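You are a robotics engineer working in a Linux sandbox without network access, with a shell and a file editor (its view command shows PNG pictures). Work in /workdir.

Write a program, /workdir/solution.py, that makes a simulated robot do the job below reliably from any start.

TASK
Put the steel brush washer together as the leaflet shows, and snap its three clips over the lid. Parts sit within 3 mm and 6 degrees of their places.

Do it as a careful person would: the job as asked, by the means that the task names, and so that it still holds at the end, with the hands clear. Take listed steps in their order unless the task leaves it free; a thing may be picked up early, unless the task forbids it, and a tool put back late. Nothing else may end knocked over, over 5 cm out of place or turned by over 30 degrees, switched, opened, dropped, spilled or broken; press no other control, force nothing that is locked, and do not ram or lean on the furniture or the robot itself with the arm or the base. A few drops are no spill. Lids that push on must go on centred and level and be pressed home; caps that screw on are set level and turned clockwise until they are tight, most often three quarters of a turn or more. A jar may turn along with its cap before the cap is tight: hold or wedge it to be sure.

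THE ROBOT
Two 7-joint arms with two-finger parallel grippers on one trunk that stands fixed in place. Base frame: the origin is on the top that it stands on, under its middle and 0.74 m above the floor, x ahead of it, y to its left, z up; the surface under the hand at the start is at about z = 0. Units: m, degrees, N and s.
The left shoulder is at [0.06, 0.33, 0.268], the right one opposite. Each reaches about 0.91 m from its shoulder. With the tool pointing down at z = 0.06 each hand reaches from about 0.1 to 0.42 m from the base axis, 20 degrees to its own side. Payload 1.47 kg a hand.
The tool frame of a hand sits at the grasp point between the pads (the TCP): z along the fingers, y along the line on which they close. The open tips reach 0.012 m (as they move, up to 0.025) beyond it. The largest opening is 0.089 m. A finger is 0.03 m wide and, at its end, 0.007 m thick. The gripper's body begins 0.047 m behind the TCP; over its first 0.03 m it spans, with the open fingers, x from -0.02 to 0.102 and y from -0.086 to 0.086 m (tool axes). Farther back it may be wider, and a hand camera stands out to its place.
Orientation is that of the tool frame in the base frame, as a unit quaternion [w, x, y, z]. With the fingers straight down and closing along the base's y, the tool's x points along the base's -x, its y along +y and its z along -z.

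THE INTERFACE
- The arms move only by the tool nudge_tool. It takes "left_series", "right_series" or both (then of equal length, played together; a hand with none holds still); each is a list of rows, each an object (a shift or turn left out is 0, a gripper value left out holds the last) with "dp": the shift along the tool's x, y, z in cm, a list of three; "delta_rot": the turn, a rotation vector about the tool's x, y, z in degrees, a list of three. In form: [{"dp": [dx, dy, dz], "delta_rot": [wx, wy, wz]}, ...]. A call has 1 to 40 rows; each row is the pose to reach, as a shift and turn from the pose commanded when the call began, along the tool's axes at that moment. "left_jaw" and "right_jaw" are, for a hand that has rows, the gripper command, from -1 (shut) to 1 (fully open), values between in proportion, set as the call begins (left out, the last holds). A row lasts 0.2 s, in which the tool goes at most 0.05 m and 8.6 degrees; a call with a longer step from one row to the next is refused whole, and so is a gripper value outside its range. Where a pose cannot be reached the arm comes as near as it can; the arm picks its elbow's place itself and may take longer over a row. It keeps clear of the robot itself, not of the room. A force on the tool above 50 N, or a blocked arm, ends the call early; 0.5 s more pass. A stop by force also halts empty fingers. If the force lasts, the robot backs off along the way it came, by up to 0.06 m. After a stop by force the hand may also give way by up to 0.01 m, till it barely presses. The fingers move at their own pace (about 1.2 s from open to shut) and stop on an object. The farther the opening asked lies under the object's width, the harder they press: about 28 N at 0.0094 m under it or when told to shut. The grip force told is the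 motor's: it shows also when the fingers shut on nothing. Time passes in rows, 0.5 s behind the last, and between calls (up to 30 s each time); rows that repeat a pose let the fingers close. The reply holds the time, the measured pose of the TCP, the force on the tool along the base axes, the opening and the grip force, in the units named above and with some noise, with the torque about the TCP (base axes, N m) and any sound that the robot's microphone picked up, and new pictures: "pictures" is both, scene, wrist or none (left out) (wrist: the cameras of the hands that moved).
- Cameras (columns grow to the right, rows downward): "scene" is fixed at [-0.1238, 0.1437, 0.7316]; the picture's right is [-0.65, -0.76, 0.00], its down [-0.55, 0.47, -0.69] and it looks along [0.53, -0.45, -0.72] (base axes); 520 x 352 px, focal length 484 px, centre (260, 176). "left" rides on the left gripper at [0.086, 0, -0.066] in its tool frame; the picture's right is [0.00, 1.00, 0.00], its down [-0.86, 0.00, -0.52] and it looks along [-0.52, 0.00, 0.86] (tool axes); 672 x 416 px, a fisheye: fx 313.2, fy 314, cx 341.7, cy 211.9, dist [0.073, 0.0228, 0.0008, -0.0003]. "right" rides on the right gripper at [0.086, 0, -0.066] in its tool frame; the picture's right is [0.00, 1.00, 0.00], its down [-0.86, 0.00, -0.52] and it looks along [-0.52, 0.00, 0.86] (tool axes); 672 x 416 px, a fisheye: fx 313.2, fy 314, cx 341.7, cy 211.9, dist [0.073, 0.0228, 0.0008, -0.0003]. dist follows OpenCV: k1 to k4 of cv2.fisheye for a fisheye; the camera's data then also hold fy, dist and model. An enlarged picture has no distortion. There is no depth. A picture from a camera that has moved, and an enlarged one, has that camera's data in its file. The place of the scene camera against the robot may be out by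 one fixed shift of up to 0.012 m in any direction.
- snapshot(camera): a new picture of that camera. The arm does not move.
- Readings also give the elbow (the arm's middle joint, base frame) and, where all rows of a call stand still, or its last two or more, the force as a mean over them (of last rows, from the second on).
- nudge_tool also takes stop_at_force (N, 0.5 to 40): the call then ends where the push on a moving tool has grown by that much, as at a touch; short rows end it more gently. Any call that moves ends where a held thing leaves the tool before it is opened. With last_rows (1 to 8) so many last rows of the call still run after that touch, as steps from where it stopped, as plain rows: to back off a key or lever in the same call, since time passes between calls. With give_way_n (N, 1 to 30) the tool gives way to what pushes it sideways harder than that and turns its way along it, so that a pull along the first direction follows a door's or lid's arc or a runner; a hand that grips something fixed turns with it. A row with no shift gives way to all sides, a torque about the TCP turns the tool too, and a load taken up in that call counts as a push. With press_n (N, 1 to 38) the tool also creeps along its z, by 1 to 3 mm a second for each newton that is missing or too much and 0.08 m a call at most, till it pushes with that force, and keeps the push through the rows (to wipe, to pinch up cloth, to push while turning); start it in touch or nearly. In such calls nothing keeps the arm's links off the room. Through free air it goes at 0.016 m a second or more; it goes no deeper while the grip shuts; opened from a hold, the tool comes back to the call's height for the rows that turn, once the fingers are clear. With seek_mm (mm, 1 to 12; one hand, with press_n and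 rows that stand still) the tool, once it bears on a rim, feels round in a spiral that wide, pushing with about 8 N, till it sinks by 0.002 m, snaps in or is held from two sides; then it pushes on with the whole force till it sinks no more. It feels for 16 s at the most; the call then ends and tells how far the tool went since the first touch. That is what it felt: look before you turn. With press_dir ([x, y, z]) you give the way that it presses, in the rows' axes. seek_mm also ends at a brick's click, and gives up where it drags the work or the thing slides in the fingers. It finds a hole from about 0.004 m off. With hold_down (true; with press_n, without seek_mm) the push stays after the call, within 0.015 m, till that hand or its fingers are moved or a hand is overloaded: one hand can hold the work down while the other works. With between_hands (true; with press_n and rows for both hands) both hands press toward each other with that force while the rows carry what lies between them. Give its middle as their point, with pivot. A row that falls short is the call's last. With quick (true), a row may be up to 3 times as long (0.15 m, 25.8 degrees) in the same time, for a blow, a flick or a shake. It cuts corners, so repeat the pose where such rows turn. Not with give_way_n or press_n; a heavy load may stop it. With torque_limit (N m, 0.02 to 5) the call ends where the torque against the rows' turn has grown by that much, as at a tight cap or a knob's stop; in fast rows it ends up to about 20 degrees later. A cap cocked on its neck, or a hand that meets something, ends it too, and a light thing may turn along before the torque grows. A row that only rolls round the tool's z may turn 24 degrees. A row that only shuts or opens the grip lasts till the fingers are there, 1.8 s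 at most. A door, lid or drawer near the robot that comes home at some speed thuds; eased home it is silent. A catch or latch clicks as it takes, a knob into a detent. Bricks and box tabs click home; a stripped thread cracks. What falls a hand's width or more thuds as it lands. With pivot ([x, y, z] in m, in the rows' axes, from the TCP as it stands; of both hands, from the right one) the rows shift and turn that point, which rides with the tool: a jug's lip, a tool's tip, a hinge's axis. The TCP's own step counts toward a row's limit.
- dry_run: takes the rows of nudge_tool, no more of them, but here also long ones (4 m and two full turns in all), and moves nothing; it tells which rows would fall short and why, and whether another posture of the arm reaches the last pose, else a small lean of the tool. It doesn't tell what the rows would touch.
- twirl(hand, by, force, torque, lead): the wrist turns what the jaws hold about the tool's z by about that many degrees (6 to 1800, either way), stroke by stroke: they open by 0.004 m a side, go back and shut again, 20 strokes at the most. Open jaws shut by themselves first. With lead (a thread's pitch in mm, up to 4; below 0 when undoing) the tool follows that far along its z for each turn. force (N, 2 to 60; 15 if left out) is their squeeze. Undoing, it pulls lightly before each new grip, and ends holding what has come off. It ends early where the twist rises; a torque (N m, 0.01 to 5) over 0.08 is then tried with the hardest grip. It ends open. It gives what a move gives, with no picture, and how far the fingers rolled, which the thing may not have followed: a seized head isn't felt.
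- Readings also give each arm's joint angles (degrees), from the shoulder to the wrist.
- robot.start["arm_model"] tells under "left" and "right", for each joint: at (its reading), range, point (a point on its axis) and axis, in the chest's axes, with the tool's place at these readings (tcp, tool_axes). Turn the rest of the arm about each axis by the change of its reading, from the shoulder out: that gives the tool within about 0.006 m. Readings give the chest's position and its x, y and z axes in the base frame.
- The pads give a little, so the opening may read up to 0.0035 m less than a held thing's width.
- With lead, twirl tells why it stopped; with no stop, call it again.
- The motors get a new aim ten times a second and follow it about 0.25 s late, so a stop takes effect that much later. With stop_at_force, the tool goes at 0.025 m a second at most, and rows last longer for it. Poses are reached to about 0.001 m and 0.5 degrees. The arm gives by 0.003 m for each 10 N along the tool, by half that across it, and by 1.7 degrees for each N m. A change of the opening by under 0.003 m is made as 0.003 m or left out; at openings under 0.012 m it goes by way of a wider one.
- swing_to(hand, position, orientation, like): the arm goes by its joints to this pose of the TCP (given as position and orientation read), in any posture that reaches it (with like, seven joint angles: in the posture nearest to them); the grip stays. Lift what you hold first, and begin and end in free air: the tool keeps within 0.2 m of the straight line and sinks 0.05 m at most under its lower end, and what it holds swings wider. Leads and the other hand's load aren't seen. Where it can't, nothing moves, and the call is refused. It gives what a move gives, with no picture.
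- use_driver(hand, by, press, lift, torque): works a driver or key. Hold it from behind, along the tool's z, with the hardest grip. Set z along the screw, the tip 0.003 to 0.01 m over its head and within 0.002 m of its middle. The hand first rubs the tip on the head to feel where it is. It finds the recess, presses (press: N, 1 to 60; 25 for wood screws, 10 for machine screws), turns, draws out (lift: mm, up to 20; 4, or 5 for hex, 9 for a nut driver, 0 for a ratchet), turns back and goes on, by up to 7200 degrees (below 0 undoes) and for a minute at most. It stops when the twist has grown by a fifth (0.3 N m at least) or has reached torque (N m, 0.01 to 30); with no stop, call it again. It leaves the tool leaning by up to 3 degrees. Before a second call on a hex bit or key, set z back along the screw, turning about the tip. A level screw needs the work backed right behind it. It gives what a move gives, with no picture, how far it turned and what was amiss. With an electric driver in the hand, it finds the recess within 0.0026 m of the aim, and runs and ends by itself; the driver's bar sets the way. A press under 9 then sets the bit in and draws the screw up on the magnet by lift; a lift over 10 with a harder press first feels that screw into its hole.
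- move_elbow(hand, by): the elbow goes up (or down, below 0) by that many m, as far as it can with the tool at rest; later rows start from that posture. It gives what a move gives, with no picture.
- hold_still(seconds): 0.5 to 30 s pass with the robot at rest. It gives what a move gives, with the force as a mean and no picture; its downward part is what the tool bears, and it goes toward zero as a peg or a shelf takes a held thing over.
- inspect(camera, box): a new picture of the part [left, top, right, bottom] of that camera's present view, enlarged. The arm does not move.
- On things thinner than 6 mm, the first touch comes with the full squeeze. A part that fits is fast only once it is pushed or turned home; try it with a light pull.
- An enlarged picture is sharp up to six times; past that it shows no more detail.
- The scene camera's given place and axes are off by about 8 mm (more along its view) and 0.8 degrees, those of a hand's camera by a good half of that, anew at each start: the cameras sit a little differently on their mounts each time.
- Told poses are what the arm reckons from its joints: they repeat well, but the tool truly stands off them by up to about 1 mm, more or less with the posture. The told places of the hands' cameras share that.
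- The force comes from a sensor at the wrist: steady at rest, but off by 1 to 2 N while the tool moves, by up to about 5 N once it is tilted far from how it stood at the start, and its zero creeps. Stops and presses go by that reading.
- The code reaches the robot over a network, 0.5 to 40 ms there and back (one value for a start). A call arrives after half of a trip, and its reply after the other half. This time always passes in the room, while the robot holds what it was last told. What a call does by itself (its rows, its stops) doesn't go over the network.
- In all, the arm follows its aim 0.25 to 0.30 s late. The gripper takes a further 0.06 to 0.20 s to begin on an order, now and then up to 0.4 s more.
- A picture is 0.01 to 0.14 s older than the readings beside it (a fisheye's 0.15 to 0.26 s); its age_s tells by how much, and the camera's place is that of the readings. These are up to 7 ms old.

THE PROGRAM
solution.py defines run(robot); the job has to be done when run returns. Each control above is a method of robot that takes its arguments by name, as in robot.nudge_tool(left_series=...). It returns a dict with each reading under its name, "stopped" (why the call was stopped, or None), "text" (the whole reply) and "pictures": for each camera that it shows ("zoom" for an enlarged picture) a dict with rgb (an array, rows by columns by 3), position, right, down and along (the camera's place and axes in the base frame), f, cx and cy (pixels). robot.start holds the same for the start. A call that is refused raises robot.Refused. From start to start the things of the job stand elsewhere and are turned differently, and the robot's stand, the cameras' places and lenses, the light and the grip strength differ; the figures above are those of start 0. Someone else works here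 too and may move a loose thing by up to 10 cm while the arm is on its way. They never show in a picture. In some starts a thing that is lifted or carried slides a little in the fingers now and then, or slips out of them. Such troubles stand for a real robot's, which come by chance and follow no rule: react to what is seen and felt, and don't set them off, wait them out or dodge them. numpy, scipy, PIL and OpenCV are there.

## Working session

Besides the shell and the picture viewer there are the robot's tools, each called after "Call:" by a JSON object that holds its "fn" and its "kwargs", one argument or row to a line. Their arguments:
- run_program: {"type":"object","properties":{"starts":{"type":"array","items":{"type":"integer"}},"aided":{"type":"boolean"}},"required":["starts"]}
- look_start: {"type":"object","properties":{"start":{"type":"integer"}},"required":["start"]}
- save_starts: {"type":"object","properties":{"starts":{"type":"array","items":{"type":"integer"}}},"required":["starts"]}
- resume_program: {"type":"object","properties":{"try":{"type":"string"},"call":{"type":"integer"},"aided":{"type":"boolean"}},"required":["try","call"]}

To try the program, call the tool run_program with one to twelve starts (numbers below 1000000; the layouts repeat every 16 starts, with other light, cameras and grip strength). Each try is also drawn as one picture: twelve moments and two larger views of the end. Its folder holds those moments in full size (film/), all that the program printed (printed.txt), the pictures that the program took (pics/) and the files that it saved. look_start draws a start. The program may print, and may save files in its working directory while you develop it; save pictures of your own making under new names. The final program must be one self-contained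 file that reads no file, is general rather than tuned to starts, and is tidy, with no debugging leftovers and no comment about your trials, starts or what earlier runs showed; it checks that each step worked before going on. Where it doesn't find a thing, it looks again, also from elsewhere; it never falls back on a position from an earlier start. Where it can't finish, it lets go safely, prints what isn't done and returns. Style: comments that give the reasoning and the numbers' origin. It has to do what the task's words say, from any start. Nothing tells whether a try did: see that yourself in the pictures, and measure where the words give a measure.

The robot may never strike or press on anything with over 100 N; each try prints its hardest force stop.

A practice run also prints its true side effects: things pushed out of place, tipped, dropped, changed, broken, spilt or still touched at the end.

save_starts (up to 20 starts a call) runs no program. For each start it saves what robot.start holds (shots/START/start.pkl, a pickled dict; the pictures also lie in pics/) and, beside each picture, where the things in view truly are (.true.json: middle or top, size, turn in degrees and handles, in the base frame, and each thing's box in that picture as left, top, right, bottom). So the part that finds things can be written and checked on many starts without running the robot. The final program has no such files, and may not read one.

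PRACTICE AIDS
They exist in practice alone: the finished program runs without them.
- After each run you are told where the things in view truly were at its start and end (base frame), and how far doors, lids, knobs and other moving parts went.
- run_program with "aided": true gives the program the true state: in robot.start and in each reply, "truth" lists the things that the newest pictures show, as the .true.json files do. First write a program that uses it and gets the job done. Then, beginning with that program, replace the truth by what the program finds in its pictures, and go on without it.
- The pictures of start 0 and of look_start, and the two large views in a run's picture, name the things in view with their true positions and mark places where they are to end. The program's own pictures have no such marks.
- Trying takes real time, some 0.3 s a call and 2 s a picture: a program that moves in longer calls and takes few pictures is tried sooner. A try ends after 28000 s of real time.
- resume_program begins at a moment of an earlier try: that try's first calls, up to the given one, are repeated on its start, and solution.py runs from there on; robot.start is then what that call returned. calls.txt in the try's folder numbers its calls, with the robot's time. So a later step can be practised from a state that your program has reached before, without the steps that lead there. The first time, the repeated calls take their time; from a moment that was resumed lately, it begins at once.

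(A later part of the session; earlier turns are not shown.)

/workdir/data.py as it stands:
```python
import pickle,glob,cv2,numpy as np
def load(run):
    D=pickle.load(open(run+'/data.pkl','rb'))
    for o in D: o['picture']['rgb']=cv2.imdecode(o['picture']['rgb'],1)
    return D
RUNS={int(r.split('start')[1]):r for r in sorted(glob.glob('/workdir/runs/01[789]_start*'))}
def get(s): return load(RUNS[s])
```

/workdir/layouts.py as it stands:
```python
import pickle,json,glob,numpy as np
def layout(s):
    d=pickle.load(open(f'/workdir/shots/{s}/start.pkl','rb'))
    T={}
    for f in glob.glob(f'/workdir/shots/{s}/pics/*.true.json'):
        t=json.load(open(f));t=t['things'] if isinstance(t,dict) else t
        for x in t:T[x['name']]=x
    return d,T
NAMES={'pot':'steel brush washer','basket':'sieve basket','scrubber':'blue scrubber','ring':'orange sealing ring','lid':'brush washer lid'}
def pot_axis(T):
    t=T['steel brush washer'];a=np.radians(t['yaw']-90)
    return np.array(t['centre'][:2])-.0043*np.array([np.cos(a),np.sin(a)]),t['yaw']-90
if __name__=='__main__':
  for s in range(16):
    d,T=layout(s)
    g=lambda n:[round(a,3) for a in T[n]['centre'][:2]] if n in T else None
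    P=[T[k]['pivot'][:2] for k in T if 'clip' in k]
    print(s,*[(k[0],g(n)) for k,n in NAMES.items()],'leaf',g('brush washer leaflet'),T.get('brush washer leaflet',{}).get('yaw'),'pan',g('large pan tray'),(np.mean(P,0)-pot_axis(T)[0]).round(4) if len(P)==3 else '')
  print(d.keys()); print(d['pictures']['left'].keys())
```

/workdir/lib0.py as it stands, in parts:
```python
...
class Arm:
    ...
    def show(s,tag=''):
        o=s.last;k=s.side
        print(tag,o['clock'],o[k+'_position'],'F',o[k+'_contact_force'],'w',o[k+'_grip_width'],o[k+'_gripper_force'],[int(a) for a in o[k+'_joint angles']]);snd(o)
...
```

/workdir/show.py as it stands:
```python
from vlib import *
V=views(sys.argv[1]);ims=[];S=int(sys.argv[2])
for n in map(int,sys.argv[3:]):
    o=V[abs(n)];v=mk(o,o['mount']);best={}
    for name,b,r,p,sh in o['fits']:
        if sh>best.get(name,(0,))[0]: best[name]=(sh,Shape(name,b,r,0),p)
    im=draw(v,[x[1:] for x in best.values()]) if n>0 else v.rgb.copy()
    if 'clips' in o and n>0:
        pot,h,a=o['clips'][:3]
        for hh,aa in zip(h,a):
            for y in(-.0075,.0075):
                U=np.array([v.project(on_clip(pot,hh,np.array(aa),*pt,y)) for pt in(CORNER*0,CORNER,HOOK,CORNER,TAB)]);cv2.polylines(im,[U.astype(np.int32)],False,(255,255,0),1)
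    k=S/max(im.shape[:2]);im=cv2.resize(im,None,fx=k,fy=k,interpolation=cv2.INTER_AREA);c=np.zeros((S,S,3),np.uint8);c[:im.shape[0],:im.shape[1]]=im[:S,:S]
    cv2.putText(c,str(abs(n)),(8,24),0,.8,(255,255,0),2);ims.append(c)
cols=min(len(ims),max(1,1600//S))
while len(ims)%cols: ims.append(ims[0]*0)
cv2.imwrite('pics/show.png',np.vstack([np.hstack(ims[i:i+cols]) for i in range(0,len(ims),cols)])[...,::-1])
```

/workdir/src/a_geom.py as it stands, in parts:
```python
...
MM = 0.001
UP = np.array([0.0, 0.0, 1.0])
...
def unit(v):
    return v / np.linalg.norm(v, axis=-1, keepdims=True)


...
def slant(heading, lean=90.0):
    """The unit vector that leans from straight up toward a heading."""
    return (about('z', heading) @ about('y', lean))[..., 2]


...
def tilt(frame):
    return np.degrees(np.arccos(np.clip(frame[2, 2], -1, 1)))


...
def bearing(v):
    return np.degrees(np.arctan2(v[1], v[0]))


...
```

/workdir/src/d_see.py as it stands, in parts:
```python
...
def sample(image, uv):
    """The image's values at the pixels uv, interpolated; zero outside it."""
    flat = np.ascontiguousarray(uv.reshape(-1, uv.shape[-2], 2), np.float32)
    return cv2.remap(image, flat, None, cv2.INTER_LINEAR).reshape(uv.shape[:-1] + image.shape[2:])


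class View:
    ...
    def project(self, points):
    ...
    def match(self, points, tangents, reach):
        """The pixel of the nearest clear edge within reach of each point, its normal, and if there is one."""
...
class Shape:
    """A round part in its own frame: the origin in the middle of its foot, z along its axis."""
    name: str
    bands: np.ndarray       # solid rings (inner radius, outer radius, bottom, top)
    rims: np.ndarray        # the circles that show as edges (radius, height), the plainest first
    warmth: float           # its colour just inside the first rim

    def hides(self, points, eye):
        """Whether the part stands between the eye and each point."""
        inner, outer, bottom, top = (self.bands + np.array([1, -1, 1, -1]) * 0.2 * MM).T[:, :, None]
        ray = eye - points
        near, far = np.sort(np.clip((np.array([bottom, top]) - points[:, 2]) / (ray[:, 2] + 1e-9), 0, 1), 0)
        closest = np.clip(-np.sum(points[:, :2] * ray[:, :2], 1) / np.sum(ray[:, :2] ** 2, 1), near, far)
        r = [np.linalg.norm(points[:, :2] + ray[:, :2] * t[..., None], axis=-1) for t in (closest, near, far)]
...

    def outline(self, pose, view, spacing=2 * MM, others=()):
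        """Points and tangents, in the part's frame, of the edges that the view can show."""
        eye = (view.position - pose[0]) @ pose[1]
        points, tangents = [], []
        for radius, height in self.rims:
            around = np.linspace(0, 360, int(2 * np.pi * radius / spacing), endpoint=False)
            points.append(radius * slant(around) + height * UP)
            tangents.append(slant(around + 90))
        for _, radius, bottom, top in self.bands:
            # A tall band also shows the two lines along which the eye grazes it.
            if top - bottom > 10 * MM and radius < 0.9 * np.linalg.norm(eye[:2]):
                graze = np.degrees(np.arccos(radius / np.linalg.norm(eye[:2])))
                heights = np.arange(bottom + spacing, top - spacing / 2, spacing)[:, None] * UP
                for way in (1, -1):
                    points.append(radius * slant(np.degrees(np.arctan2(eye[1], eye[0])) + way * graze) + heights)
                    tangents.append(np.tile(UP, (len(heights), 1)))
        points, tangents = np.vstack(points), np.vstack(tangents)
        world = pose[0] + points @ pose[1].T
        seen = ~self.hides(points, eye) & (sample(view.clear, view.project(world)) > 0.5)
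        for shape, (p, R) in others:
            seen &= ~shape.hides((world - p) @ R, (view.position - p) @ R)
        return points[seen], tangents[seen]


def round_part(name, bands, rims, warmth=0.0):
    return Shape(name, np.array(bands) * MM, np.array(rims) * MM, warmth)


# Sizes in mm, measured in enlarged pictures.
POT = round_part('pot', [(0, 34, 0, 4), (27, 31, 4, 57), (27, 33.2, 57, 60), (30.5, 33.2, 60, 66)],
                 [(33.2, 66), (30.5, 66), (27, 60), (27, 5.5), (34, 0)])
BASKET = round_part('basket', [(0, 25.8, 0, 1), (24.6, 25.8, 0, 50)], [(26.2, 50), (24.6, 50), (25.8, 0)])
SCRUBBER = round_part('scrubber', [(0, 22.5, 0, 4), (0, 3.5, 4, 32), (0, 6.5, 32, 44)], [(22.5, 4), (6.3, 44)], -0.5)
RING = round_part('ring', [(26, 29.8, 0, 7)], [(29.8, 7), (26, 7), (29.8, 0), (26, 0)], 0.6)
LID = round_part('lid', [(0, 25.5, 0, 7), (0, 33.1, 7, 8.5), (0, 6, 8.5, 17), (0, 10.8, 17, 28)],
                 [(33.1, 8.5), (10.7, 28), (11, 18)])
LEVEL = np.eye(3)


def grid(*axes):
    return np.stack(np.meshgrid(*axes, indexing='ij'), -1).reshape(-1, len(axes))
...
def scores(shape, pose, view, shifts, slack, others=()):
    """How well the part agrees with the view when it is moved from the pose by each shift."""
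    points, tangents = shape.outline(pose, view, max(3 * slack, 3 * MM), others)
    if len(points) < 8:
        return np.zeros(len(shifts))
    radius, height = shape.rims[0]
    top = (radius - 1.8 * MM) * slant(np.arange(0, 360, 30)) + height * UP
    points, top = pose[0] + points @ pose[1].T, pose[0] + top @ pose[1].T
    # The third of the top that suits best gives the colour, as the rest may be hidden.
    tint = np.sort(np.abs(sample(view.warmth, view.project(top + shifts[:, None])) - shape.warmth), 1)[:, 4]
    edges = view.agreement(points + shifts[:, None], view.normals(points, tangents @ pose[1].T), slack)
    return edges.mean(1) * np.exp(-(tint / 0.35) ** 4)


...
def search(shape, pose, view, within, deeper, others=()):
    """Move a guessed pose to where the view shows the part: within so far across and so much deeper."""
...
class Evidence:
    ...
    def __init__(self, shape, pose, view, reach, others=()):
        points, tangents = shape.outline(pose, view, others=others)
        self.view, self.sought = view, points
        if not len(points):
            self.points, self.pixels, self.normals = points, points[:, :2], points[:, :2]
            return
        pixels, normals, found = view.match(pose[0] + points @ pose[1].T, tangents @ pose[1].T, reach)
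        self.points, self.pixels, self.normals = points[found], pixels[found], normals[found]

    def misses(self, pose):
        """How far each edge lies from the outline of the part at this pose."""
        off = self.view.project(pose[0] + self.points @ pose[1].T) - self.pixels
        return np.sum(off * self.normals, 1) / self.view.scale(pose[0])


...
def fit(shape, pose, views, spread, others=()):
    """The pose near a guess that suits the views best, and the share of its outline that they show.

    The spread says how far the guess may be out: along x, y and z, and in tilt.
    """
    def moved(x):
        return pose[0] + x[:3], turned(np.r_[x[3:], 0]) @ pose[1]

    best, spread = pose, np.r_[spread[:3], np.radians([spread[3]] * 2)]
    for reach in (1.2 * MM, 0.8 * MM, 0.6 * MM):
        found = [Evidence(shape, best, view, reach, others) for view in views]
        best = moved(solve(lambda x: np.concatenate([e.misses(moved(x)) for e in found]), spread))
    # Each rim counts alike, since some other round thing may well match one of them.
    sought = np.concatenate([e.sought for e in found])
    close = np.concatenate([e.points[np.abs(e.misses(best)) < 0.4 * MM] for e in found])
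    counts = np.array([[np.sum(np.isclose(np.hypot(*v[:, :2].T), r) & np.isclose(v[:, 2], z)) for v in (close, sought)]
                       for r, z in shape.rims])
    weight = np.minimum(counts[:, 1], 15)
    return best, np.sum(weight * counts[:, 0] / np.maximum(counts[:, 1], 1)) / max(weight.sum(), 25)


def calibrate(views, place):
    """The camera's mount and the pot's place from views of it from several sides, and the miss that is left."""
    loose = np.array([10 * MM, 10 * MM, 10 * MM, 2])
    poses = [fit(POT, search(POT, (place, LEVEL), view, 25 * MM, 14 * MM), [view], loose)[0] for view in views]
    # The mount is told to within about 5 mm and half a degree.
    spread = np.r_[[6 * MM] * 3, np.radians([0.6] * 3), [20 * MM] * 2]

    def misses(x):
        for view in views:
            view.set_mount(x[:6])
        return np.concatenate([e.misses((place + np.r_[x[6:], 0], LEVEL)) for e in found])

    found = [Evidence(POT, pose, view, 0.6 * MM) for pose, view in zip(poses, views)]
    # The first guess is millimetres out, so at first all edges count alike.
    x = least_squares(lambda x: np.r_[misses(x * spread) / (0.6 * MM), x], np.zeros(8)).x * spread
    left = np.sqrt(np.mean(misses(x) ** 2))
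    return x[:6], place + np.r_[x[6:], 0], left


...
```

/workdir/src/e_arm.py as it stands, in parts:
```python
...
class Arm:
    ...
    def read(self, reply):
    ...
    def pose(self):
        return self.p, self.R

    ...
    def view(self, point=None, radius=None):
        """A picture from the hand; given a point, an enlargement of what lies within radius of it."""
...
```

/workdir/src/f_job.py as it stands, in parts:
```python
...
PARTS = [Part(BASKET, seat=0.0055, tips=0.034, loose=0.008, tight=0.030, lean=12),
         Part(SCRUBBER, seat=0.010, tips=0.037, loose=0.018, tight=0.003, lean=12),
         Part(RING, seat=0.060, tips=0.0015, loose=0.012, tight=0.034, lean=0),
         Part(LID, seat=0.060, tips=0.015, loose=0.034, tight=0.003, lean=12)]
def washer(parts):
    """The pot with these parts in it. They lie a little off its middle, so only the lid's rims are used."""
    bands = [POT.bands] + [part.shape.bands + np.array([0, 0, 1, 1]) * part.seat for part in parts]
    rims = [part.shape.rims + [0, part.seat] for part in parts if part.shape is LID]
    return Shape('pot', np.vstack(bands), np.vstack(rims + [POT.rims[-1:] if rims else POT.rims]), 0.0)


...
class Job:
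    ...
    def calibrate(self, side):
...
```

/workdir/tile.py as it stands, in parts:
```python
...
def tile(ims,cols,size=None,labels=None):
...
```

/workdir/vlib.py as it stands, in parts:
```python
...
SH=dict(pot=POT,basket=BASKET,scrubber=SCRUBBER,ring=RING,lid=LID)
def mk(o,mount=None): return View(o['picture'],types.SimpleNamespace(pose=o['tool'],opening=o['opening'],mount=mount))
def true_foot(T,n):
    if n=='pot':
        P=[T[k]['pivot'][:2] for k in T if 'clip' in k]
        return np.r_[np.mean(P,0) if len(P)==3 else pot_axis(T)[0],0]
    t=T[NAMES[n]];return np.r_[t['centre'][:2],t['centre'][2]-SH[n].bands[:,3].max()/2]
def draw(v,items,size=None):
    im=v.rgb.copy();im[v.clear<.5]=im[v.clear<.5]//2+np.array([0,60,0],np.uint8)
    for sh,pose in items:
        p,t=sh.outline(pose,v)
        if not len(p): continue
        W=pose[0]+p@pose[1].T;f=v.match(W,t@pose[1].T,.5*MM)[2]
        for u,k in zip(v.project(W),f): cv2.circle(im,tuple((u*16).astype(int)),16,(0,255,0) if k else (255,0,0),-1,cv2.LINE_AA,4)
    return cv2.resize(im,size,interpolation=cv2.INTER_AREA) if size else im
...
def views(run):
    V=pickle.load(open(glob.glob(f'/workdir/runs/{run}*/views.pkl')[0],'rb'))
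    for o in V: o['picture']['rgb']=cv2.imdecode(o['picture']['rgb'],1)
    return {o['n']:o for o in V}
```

```bash
cd /workdir && export OMP_NUM_THREADS=1 OPENBLAS_NUM_THREADS=1 && sed -n 20,110p runs/023_start2/printed.txt | cut -c1-200
```

```text
[160]   fit look_in_hand lid l 0.47 [295.6 -62.   90.1] tilt 24.3 err [ 2.6 -2.   6.1] tt 0
[160]   fit look pot l 0.79 [292.3 -59.9  -0.1] tilt 0.0 err [ 0.5  1.  -0.1] tt 0
[167]   stop: stopped in row 9 (left hand): the force on the tool changed by as much as was asked; the commanded pose now lies on the row's line, as far along as th ('l', array([291.6, -58.6,  99.1]),
[171]   fit look pot l 0.30 [292.3 -59.7   2.2] tilt 0.0 err [0.5 1.1 2.2] tt 0
[171]   fit look pot l 0.70 [292.2 -59.7  -0.3] tilt 0.0 err [ 0.3  1.2 -0.3] tt 0
[171]   fit look_in_pot lid l 0.90 [292.3 -59.7  60.1] tilt 1.3 err [-0.7  0.3  0.1] tt 0
[171]   fit look_in_pot lid l 0.90 [292.3 -59.7  60.1] tilt 1.3 err [-0.7  0.3  0.1] tt 0
[171]  plan left cost 0.02 gap 112 [] [  50   12    6  118   -2   50 -144]
[174]   fit look pot l 0.77 [292.2 -60.   -0.3] tilt 0.0 err [ 0.4  0.9 -0.3] tt 0
[174]   clips h 42.0 [115. 115. 114.] exp [115. 115. 115.] true [115.0, 115.0, 115.0]
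[174] lift_clip 2
[174]  plan left cost 0.17 gap 41 [ 0.  0. 37.] [ 35  -6  21 140   3  46 -24]
[179]   fit look pot l 0.71 [291.9 -59.4  -0.4] tilt 0.0 err [ 0.1  1.5 -0.4] tt 0
[179]   clips h 42.0 [115. 115. 113.] exp [115. 115. 114.] true [115.0, 115.0, 115.0]
[190]   fit look pot l 0.72 [291.6 -60.2  -0.5] tilt 0.0 err [-0.2  0.7 -0.5] tt 0
[190]   clips h 41.5 [115. 115.  68.] exp [115.   115.    78.17] true [115.0, 115.0, 78.8]
[190] lift_clip 2
[190]  plan left cost 0.03 gap 54 [ 0.  0. 32.] [ 39  -6  17 140   3  46 -24]
[194]   fit look pot l 0.64 [291.6 -60.   -0.4] tilt 0.0 err [-0.2  0.9 -0.4] tt 0
[194]   clips h 41.5 [115. 115.  68.] exp [115. 115.  68.] true [115.0, 115.0, 78.8]
[206]   fit look pot l 0.74 [291.1 -60.4  -0.4] tilt 0.0 err [-0.6  0.4 -0.4] tt 0
[206]   clips h 41.5 [115. 115.  50.] exp [115.  115.   37.6] true [115.0, 115.0, 48.4]
[206] lift_clip 2
[206]  plan left cost 0.02 gap 59 [ 0.  0. 23.] [ 39  -6  18 140   3  46 -24]
[210]   fit look pot l 0.60 [291.3 -60.3  -0.6] tilt 0.0 err [-0.4  0.5 -0.6] tt 0
Setback: the pot is not where it was
[210] let_go
[210] locate pot
[212]  plan right cost 0.15 gap 56 [] [  88   50 -123  121   25  106  132]
[215]  plan right cost 0.18 gap 71 [] [ 108   58 -118  112   43  119  162]
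[218]  plan right cost 0.13 gap 62 [] [137  46 -97 133  51  66 150]
[221]   fit look pot r 0.75 [292.6 -59.1  -0.9] tilt 0.0 err [ 0.8  1.7 -0.9] tt 0
[221] lift_clip 2
[221]  plan right cost 0.06 gap 52 [ 0.  0. 23.] [ 149   46 -100  136   51   66   96]
[225]   fit look pot r 0.61 [291.7 -58.8  -1.1] tilt 0.0 err [-0.   2.  -1.1] tt 0
Setback: the pot is not where it was
[225] let_go
[225] locate pot
[225]  plan right cost 0.17 gap 56 [] [  88   50 -123  121   25  106  132]
[228]  plan right cost 0.18 gap 71 [] [ 108   58 -118  112   43  119  162]
[231]  plan right cost 0.13 gap 62 [] [137  46 -97 133  51  66 150]
[234]   fit look pot r 0.73 [292.3 -59.2  -0.6] tilt 0.0 err [ 0.6  1.6 -0.6] tt 0
[234] lift_clip 2
[234]  plan right cost 0.06 gap 52 [ 0.  0. 23.] [ 149   46 -101  136   51   66   96]
[238]   fit look pot r 0.64 [291.9 -59.1  -1.3] tilt 0.0 err [ 0.2  1.8 -1.3] tt 0
[238]   clips h 41.5 [115. 115.  51.] exp [115. 115.  50.] true [115.0, 115.0, 48.4]
[250]   fit look pot r 0.61 [292.  -59.4  -1.4] tilt 0.0 err [ 0.2  2.4 -1.4] tt 0
Setback: the pot is not where it was
[250] let_go
[250] locate pot
[250]  plan right cost 0.17 gap 56 [] [  88   50 -123  121   25  106  132]
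[253]  plan right cost 0.18 gap 71 [] [ 108   58 -118  112   43  119  162]
[256]  plan right cost 0.13 gap 62 [] [137  46 -97 133  51  66 150]
[259]   fit look pot r 0.77 [292.4 -59.6  -0.5] tilt 0.0 err [ 0.7  2.2 -0.5] tt 0
[259] lift_clip 2
[259]  plan right cost 0.06 gap 51 [ 0.  0. 25.] [ 150   46 -101  136   51   66   96]
[263]   fit look pot r 0.61 [292.2 -59.1  -1.3] tilt 0.0 err [ 0.4  2.7 -1.3] tt 0
Setback: the pot is not where it was
[263] let_go
[263] locate pot
[263]  plan right cost 0.17 gap 56 [] [  88   50 -123  121   25  106  132]
[266]  plan right cost 0.18 gap 71 [] [ 108   58 -118  112   43  119  162]
[269]  plan right cost 0.13 gap 62 [] [137  46 -97 133  51  66 150]
[272]   fit look pot r 0.76 [292.4 -59.5  -0.5] tilt 0.0 err [ 0.7  2.3 -0.5] tt 0
[272] lift_clip 2
[272]  plan right cost 0.06 gap 51 [ 0.  0. 25.] [ 150   46 -101  136   51   66   96]
[276]   fit look pot r 0.66 [291.9 -59.2  -1.4] tilt 0.0 err [ 0.2  2.7 -1.4] tt 0
[276]   clips h 41.0 [115. 115.  28.] exp [115.   115.    29.15] true [115.0, 115.0, 25.6]
[284]   fit look pot r 0.63 [290.9 -57.8  -1.5] tilt 0.0 err [ 0.1  2.  -1.5] tt 0
[284]   clips h 41.0 [115. 115.   7.] exp [115. 115.   7.] true [115.0, 115.0, 7.1]
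[284] lift_clip 0
[284]  plan right cost 0.07 gap 28 [180.   0.  37.] [137  45 -97 133  50  65 150]
[288]   fit look pot r 0.74 [291.7 -58.2  -0.5] tilt 0.0 err [ 0.9  1.6 -0.5] tt 0
[288]   clips h 41.0 [115. 111.   6.] exp [115. 115.   7.] true [115.0, 115.0, 7.1]
[300]   fit look pot r 0.72 [291.7 -58.2  -0.5] tilt 0.0 err [ 1.   1.6 -0.5] tt 0
[300]   clips h 41.0 [ 84. 112.   6.] exp [ 79.85 111.     6.  ] true [77.7, 115.0, 7.1]
[300] lift_clip 0
[300]  plan right cost 0.01 gap 43 [180.   0.  40.] [137  44 -97 132  50  65 150]
[303]   fit look pot r 0.70 [291.8 -58.3  -0.7] tilt 0.0 err [ 1.1  1.6 -0.7] tt 0
[303]   clips h 41.0 [ 84. 113.   6.] exp [ 84. 112.   6.] true [77.7, 115.0, 7.1]
[315]   fit look pot r 0.69 [291.9 -58.6  -0.2] tilt 0.0 err [ 1.1  1.2 -0.2] tt 0
[315]   clips h 41.0 [ 38. 113.   6.] exp [ 46. 113.   6.] true [37.6, 115.0, 7.1]
[315] lift_clip 0
[315]  plan right cost 0.01 gap 51 [180.   0.  34.] [137  44 -97 133  50  65 150]
[318]   fit look pot r 0.67 [291.8 -58.5  -0.5] tilt 0.0 err [ 1.1  1.3 -0.5] tt 0
[318]   clips h 41.0 [ 38. 113.   8.] exp [ 38. 113.   6.] true [37.6, 115.0, 7.1]
[330]   fit look pot r 0.66 [292.  -58.8  -0.7] tilt 0.0 err [ 1.2  2.  -0.7] tt 0
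[330]   clips h 41.0 [  8. 113.   6.] exp [  7. 113.   8.] true [7.1, 115.0, 7.1]
[330] lift_clip 1
[330]  plan right cost 0.27 gap 29 [180.   0.  36.] [ 93 -21 -34 151 -15  48  90]
[335]   fit look pot r 0.57 [291.2 -59.3  -0.5] tilt 0.0 err [ 0.4  1.5 -0.5] tt 0
```

```bash
cd /workdir && export OMP_NUM_THREADS=1 OPENBLAS_NUM_THREADS=1 && python show.py 023 780 158 190 335 330
```

```text
(no output)
```

View /workdir/pics/show.png

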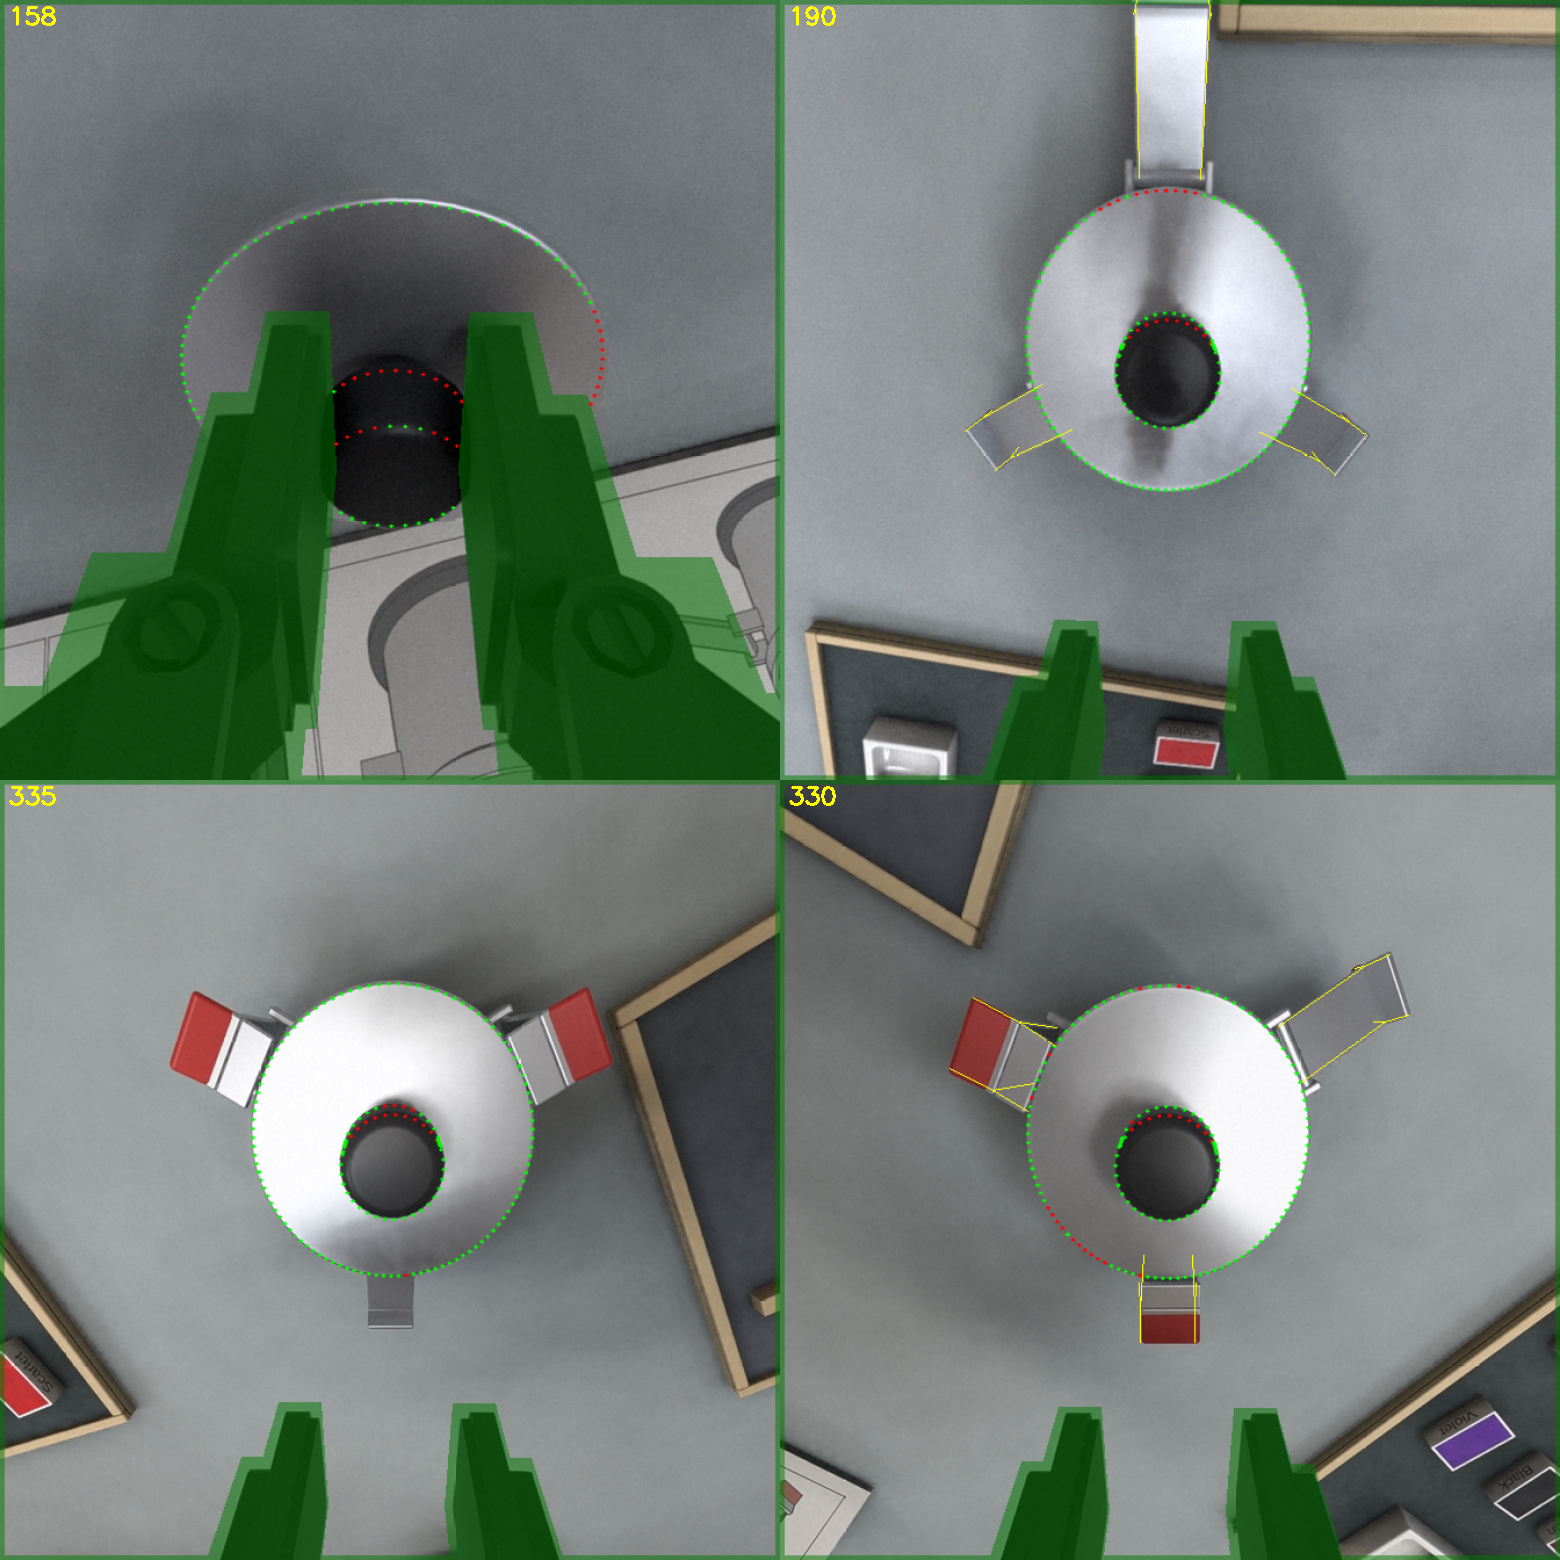

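```bash
cd /workdir && export OMP_NUM_THREADS=1 OPENBLAS_NUM_THREADS=1 && python - <<'E'
from vlib import *
V=views('023')
for n in (148,150,156,158,171,174,190,330,335):
    o=V[n];P=o['picture'];R=o['tool'][1]
    print(n,P['rgb'].shape,round(P['f']),P['cx'],P['cy'],'half fov %.1f'%np.degrees(np.arctan(P['cy']/P['f'])),'along tool',(R.T@P['along']).round(2),'ang %.1f'%np.degrees(np.arctan2(*(R.T@P['along'])[[0,2]])))
E
grep -n "inspect" runs/023_start2/calls.txt | sed -n 10,22p | cut -c1-200
```

```text
148 (672, 672, 3) 944 327.4 758.7 half fov 38.8 along tool [-0.52 -0.    0.86] ang -31.1
150 (672, 672, 3) 772 326.2 290.5 half fov 20.6 along tool [-0.52 -0.    0.86] ang -31.1
57:57 94.0 s inspect
65:65 105.5 s inspect
67:67 109.4 s inspect
80:80 130.9 s inspect
85:85 138.0 s inspect
87:87 139.9 s inspect
95:95 151.1 s inspect
97:97 155.2 s inspect
110:110 176.4 s inspect
117:117 187.9 s inspect
119:119 189.9 s inspect
127:127 200.2 s inspect
129:129 203.2 s inspectTraceback (most recent call last):
  File "<stdin>", line 4, in <module>
KeyError: 156
```

```bash
cd /workdir && export OMP_NUM_THREADS=1 OPENBLAS_NUM_THREADS=1 && python - <<'E'
p='src/d_see.py';s=open(p).read()
s=s.replace("""    rims: np.ndarray        # the circles that show as edges (radius, height), the plainest first
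""","""    rims: np.ndarray        # the circles that show as edges (radius, height, rounding), the plainest first
""")
old=s[s.index("    def outline(self"):s.index("LEVEL = np.eye(3)")]
new='''    def outline(self, pose, view, spacing=2 * MM, others=()):
        """Points and tangents, in the part's frame, of the edges that the view can show, and each one's rim."""
        eye = (view.position - pose[0]) @ pose[1]
        points, tangents = [], []
        for radius, height, rounding in self.rims:
            outward = slant(np.linspace(0, 360, int(2 * np.pi * radius / spacing), endpoint=False))
            core = (radius - rounding) * outward + height * UP
            # A rounded rim shows where the line of sight grazes it.
            normal = unit(np.cross(np.cross(UP, outward), eye - core))
            points.append(core + rounding * normal)
            tangents.append(np.cross(eye - core, normal) / np.linalg.norm(eye))
        for _, radius, bottom, top in self.bands:
            # A tall band also shows the two lines along which the eye grazes it.
            if top - bottom > 11 * MM and radius < 0.9 * np.linalg.norm(eye[:2]):
                graze = np.degrees(np.arccos(radius / np.linalg.norm(eye[:2])))
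                heights = np.arange(bottom + spacing, top - spacing / 2, spacing)[:, None] * UP
                for way in (1, -1):
                    points.append(radius * slant(bearing(eye) + way * graze) + heights)
                    tangents.append(np.tile(UP, (len(heights), 1)))
        rim = np.repeat(np.arange(len(points)), [len(v) for v in points])
        points, tangents = np.vstack(points), np.vstack(tangents)
        world = pose[0] + points @ pose[1].T
        seen = ~self.hides(points, eye) & (sample(view.clear, view.project(world)) > 0.5)
        for shape, (p, R) in others:
            seen &= ~shape.hides((world - p) @ R, (view.position - p) @ R)
        return points[seen], tangents[seen], rim[seen]


def round_part(name, bands, rims, warmth=0.0):
    return Shape(name, np.array(bands) * MM, np.array(rims) * MM, warmth)


# Sizes in mm, measured in enlarged pictures.
POT = round_part('pot', [(0, 34, 0, 4), (27, 31, 4, 57), (27, 33.2, 57, 60), (30.5, 33.2, 60, 66)],
                 [(33.2, 66, 0), (30.5, 66, 0), (27, 60, 0), (27, 5.5, 0), (34, 0, 0)])
BASKET = round_part('basket', [(0, 25.8, 0, 1), (24.6, 25.8, 0, 50)], [(26.2, 50, 0), (24.6, 50, 0), (25.8, 0, 0)])
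SCRUBBER = round_part('scrubber', [(0, 22.5, 0, 4), (0, 3.5, 4, 33), (0, 4.5, 34, 43)],
                      [(22.5, 4, 0), (6.5, 38.5, 6.5)], -0.5)
RING = round_part('ring', [(26, 29.8, 0, 7)], [(29.8, 7, 0), (26, 7, 0), (29.8, 0, 0), (26, 0, 0)], 0.6)
LID = round_part('lid', [(0, 25.5, 0, 7), (0, 32, 7, 10), (0, 6, 10, 16), (0, 9, 16, 30), (0, 11.1, 18, 28)],
                 [(33.1, 8.5, 1.5), (11, 28, 2), (11, 18, 2)])
'''
s=s.replace(old,new)
s=s.replace("points, tangents = shape.outline(pose, view, max(3 * slack, 3 * MM), others)","points, tangents, _ = shape.outline(pose, view, max(3 * slack, 3 * MM), others)")
s=s.replace("radius, height = shape.rims[0]\n","radius, height, _ = shape.rims[0]\n")
old=s[s.index("        points, tangents = shape.outline(pose, view, others=others)"):s.index("    def misses(self, pose):")]
new='''        points, tangents, rim = shape.outline(pose, view, others=others)
        self.view, self.sought = view, rim
        if not len(points):
            self.points, self.pixels, self.normals, self.rim = points, points[:, :2], points[:, :2], rim
            return
        pixels, normals, found = view.match(pose[0] + points @ pose[1].T, tangents @ pose[1].T, reach)
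        self.points, self.pixels, self.normals, self.rim = points[found], pixels[found], normals[found], rim[found]

'''
s=s.replace(old,new)
old=s[s.index("    sought = np.concatenate([e.sought"):s.index("def calibrate(views")]
new='''    sought, close = (np.bincount(np.concatenate(v), minlength=20)[:len(shape.rims)] for v in (
        [e.sought for e in found], [e.rim[np.abs(e.misses(best)) < 0.4 * MM] for e in found]))
    weight = np.minimum(sought, 15)
    return best, np.sum(weight * close / np.maximum(sought, 1)) / max(weight.sum(), 25)


'''
s=s.replace(old,new)
open(p,'w').write(s)
p='src/f_job.py';s=open(p).read()
s=s.replace("part.shape.rims + [0, part.seat]","part.shape.rims + [0, part.seat, 0]")
open(p,'w').write(s)
s=open('vlib.py').read().replace("p,t=sh.outline(pose,v)","p,t,_=sh.outline(pose,v)");open('vlib.py','w').write(s)
E
cat > rf.py <<'E'
# refit recorded views with the present models
from vlib import *
exec(open('src/e_arm.py').read()+open('src/f_job.py').read())
def refit(run,names,show=()):
    V=views(run);ims=[]
    for n,o in V.items():
        v=mk(o,o['mount']);done=set();held=[]
        for name,b,r,p,sh in o['fits']:
            if name in done or o['mount'] is None: continue
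            lidon=name=='pot' and b[:,3].max()>.08
            key='washer' if lidon else name
            done.add(name)
            if key not in names: continue
            S=washer(PARTS) if lidon else SH[name]
            T=o['truth'];t=true_foot(T,name) 
            if np.linalg.norm(t-p[0])>.01: continue
            q,s=fit(S,search(S,p,v,3*MM,3*MM),[v],[10*MM,10*MM,1*MM,.1] if lidon else [5*MM,5*MM,5*MM,2])
            print(n,key,'old %.2f'%sh,((p[0]-t)*1e3).round(1),'%.1f'%tilt(p[1]),'new %.2f'%s,((q[0]-t)*1e3).round(1),'%.1f'%tilt(q[1]))
            if n in show: ims.append(draw(v,[(S,q)],(780,780)))
    return ims
if __name__=='__main__':
    ims=refit('020',('lid','scrubber'),(155,97,145))+refit('023',('lid','washer'),(335,))
    cv2.imwrite('pics/show.png',np.vstack([np.hstack(ims[:2]),np.hstack(ims[2:4])])[...,::-1])
E
python rf.py
```

```text
85 scrubber old 0.89 [ 0.4  0.5 -1.4] 0.1 new 0.85 [ 0.4  0.5 -1.3] 0.5
87 scrubber old 0.77 [ 0.4  0.6 -1.3] 0.5 new 0.52 [ 0.8  1.  -1.5] 0.1
95 scrubber old 0.74 [ 1.   0.8 -1.1] 1.2 new 0.66 [-0.8  0.8 -0.8] 2.2
97 scrubber old 0.75 [ 0.5  1.3 -1.2] 1.1 new 0.66 [-0.4 -0.3 -0.9] 2.0
110 scrubber old 0.82 [-0.5  1.5 -1.2] 0.2 new 0.75 [-0.6  1.5 -0.9] 1.4
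145 lid old 0.90 [-0.8 -1.  -0.3] 0.5 new 0.94 [-0.7 -1.1 -0.8] 1.1
147 lid old 0.76 [-0.6 -0.8  0.5] 1.2 new 0.75 [-0.5 -0.6 -0.2] 1.8
155 lid old 0.56 [ 0.8 -0.9 -0.3] 0.7 new 0.76 [-0.1 -0.1  0.9] 0.5
167 lid old 0.88 [ 0.6  0.9 -0.4] 0.3 new 0.90 [ 0.7  0.9 -0.9] 0.5
171 lid old 0.85 [ 0.5  1.  -0.2] 0.4 new 0.89 [ 0.5  0.9 -0.7] 0.5
173 lid old 0.74 [ 1.   1.5 -0.1] 1.4 new 0.66 [ 1.5  1.6 -0.9] 0.5
181 lid old 0.58 [ 1.4  0.7 -0.5] 0.7 new 0.69 [0.4 0.7 0.3] 1.2
183 lid old 0.52 [0.1 1.7 0.5] 5.7 new 0.68 [ 0.2  1.7 -0.6] 4.1
148 lid old 0.86 [-0.7 -0.8 -0.4] 0.5 new 0.95 [-0.7 -0.8 -0.8] 1.1
150 lid old 0.79 [-0.5 -1.   0.7] 1.0 new 0.69 [-0.5 -1.  -0.1] 1.8
158 lid old 0.46 [ 0.2 -0.8 -0.3] 0.7 new 0.45 [-0.  -0.7 -0.5] 0.7
160 lid old 0.57 [-0.6 -0.1  0.3] 1.5 new 0.66 [-1.   0.3 -0.3] 1.1
171 lid old 0.90 [-0.7  0.3  0.1] 1.3 new 0.87 [-0.7  0.2 -0.5] 1.3
174 washer old 0.77 [-1.1 -0.3 -0.3] 0.0 new 0.65 [-1.1 -0.3 -0.4] 0.0
179 washer old 0.71 [-1.4  0.2 -0.4] 0.0 new 0.67 [-1.4  0.3 -0.7] 0.1
190 washer old 0.72 [-1.4 -0.2 -0.5] 0.0 new 0.66 [-1.4 -0.2 -0.8] 0.1
194 washer old 0.64 [-1.4 -0.  -0.4] 0.0 new 0.62 [-1.4  0.  -0.7] 0.1
206 washer old 0.74 [-1.2 -0.1 -0.4] 0.0 new 0.67 [-1.2 -0.1 -0.6] 0.1
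210 washer old 0.60 [-1.   0.1 -0.6] 0.0 new 0.57 [-1.   0.1 -0.8] 0.1
221 washer old 0.75 [ 0.2  1.2 -0.9] 0.0 new 0.72 [ 0.3  1.2 -1.4] 0.0
225 washer old 0.61 [-0.6  1.5 -1.1] 0.0 new 0.70 [-0.6  1.5 -1.4] 0.1
234 washer old 0.73 [ 0.   1.1 -0.6] 0.0 new 0.73 [ 0.2  1.3 -1.5] 0.0
238 washer old 0.64 [-0.4  1.3 -1.3] 0.0 new 0.67 [-0.4  1.3 -1.6] 0.1
250 washer old 0.61 [-0.7  1.3 -1.4] 0.0 new 0.73 [-0.7  1.3 -1.7] 0.1
259 washer old 0.77 [-0.2  1.  -0.5] 0.0 new 0.68 [-0.1  1.  -1.1] 0.0
263 washer old 0.61 [-0.5  1.6 -1.3] 0.0 new 0.69 [-0.5  1.6 -1.6] 0.1
272 washer old 0.76 [-0.3  1.2 -0.5] 0.0 new 0.68 [-0.1  1.3 -1.1] 0.0
276 washer old 0.66 [-0.7  1.5 -1.4] 0.0 new 0.75 [-0.7  1.5 -1.7] 0.1
284 washer old 0.63 [-1.1  1.2 -1.5] 0.0 new 0.66 [-1.1  1.2 -1.8] 0.1
288 washer old 0.74 [-0.3  0.8 -0.5] 0.0 new 0.72 [-0.1  1.1 -1.6] 0.0
300 washer old 0.72 [-0.3  1.1 -0.5] 0.0 new 0.65 [-0.1  1.1 -1.1] 0.0
303 washer old 0.70 [-0.2  1.1 -0.7] 0.0 new 0.67 [-0.   1.3 -1.6] 0.1
315 washer old 0.69 [ 0.2  0.7 -0.2] 0.0 new 0.63 [ 0.3  0.7 -0.7] 0.0
318 washer old 0.67 [ 0.2  0.8 -0.5] 0.0 new 0.71 [ 0.3  1.2 -1.7] 0.1
330 washer old 0.66 [-0.   0.9 -0.7] 0.0 new 0.61 [ 0.   0.9 -1. ] 0.0
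335 washer old 0.57 [-0.8  0.4 -0.5] 0.0 new 0.48 [-0.8  0.4 -0.7] 0.0
346 washer old 0.71 [-0.   0.7 -0.7] 0.0 new 0.70 [ 0.2  0.9 -1.5] 0.1
351 washer old 0.53 [-1.5  1.  -0.6] 0.0 new 0.57 [-1.5  1.  -1.2] 0.0
361 washer old 0.73 [-0.   0.9 -0.5] 0.0 new 0.71 [ 0.1  1.  -1.2] 0.1
366 washer old 0.45 [-0.8  0.4 -0.3] 0.0 new 0.46 [-0.9  0.4 -0.5] 0.0
376 washer old 0.70 [-0.1  0.6 -0.5] 0.0 new 0.69 [ 0.1  0.8 -1.3] 0.0
381 washer old 0.59 [-0.8  0.3 -0.5] 0.0 new 0.49 [-0.8  0.3 -0.7] 0.0
391 washer old 0.70 [ 0.1  0.8 -0.7] 0.0 new 0.71 [ 0.3  0.9 -1.5] 0.1
396 washer old 0.48 [-0.7  0.6 -0.4] 0.0 new 0.51 [-0.7  0.6 -0.6] 0.0
406 washer old 0.66 [-0.1  0.8 -0.7] 0.0 new 0.74 [ 0.   1.  -1.3] 0.1
411 washer old 0.59 [-0.6  0.5 -0.6] 0.0 new 0.51 [-0.7  0.5 -0.9] 0.0
422 washer old 0.76 [ 0.1  0.9 -1. ] 0.0 new 0.74 [ 0.1  0.9 -1.4] 0.1
427 washer old 0.58 [-0.7  0.6 -0.4] 0.0 new 0.49 [-0.8  0.6 -0.5] 0.0
437 washer old 0.72 [-0.2  0.8 -0.6] 0.0 new 0.70 [-0.1  0.9 -1.1] 0.0
442 washer old 0.50 [-0.7  0.5 -0.4] 0.0 new 0.46 [-0.7  0.6 -0.5] 0.0
452 washer old 0.75 [ 0.1  1.  -0.7] 0.0 new 0.72 [ 0.2  1.1 -1.3] 0.1
457 washer old 0.50 [-0.8  0.4 -0.4] 0.0 new 0.50 [-0.8  0.4 -0.5] 0.0
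467 washer old 0.77 [-0.  1. -1.] 0.0 new 0.75 [-0.   1.  -1.4] 0.1
472 washer old 0.48 [-0.7  0.5 -0.3] 0.0 new 0.45 [-0.7  0.5 -0.5] 0.0
482 washer old 0.75 [-0.4  1.1 -0.5] 0.0 new 0.74 [-0.4  1.2 -1. ] 0.0
487 washer old 0.52 [-0.7  0.3 -0.5] 0.0 new 0.48 [-0.7  0.3 -0.7] 0.0
```

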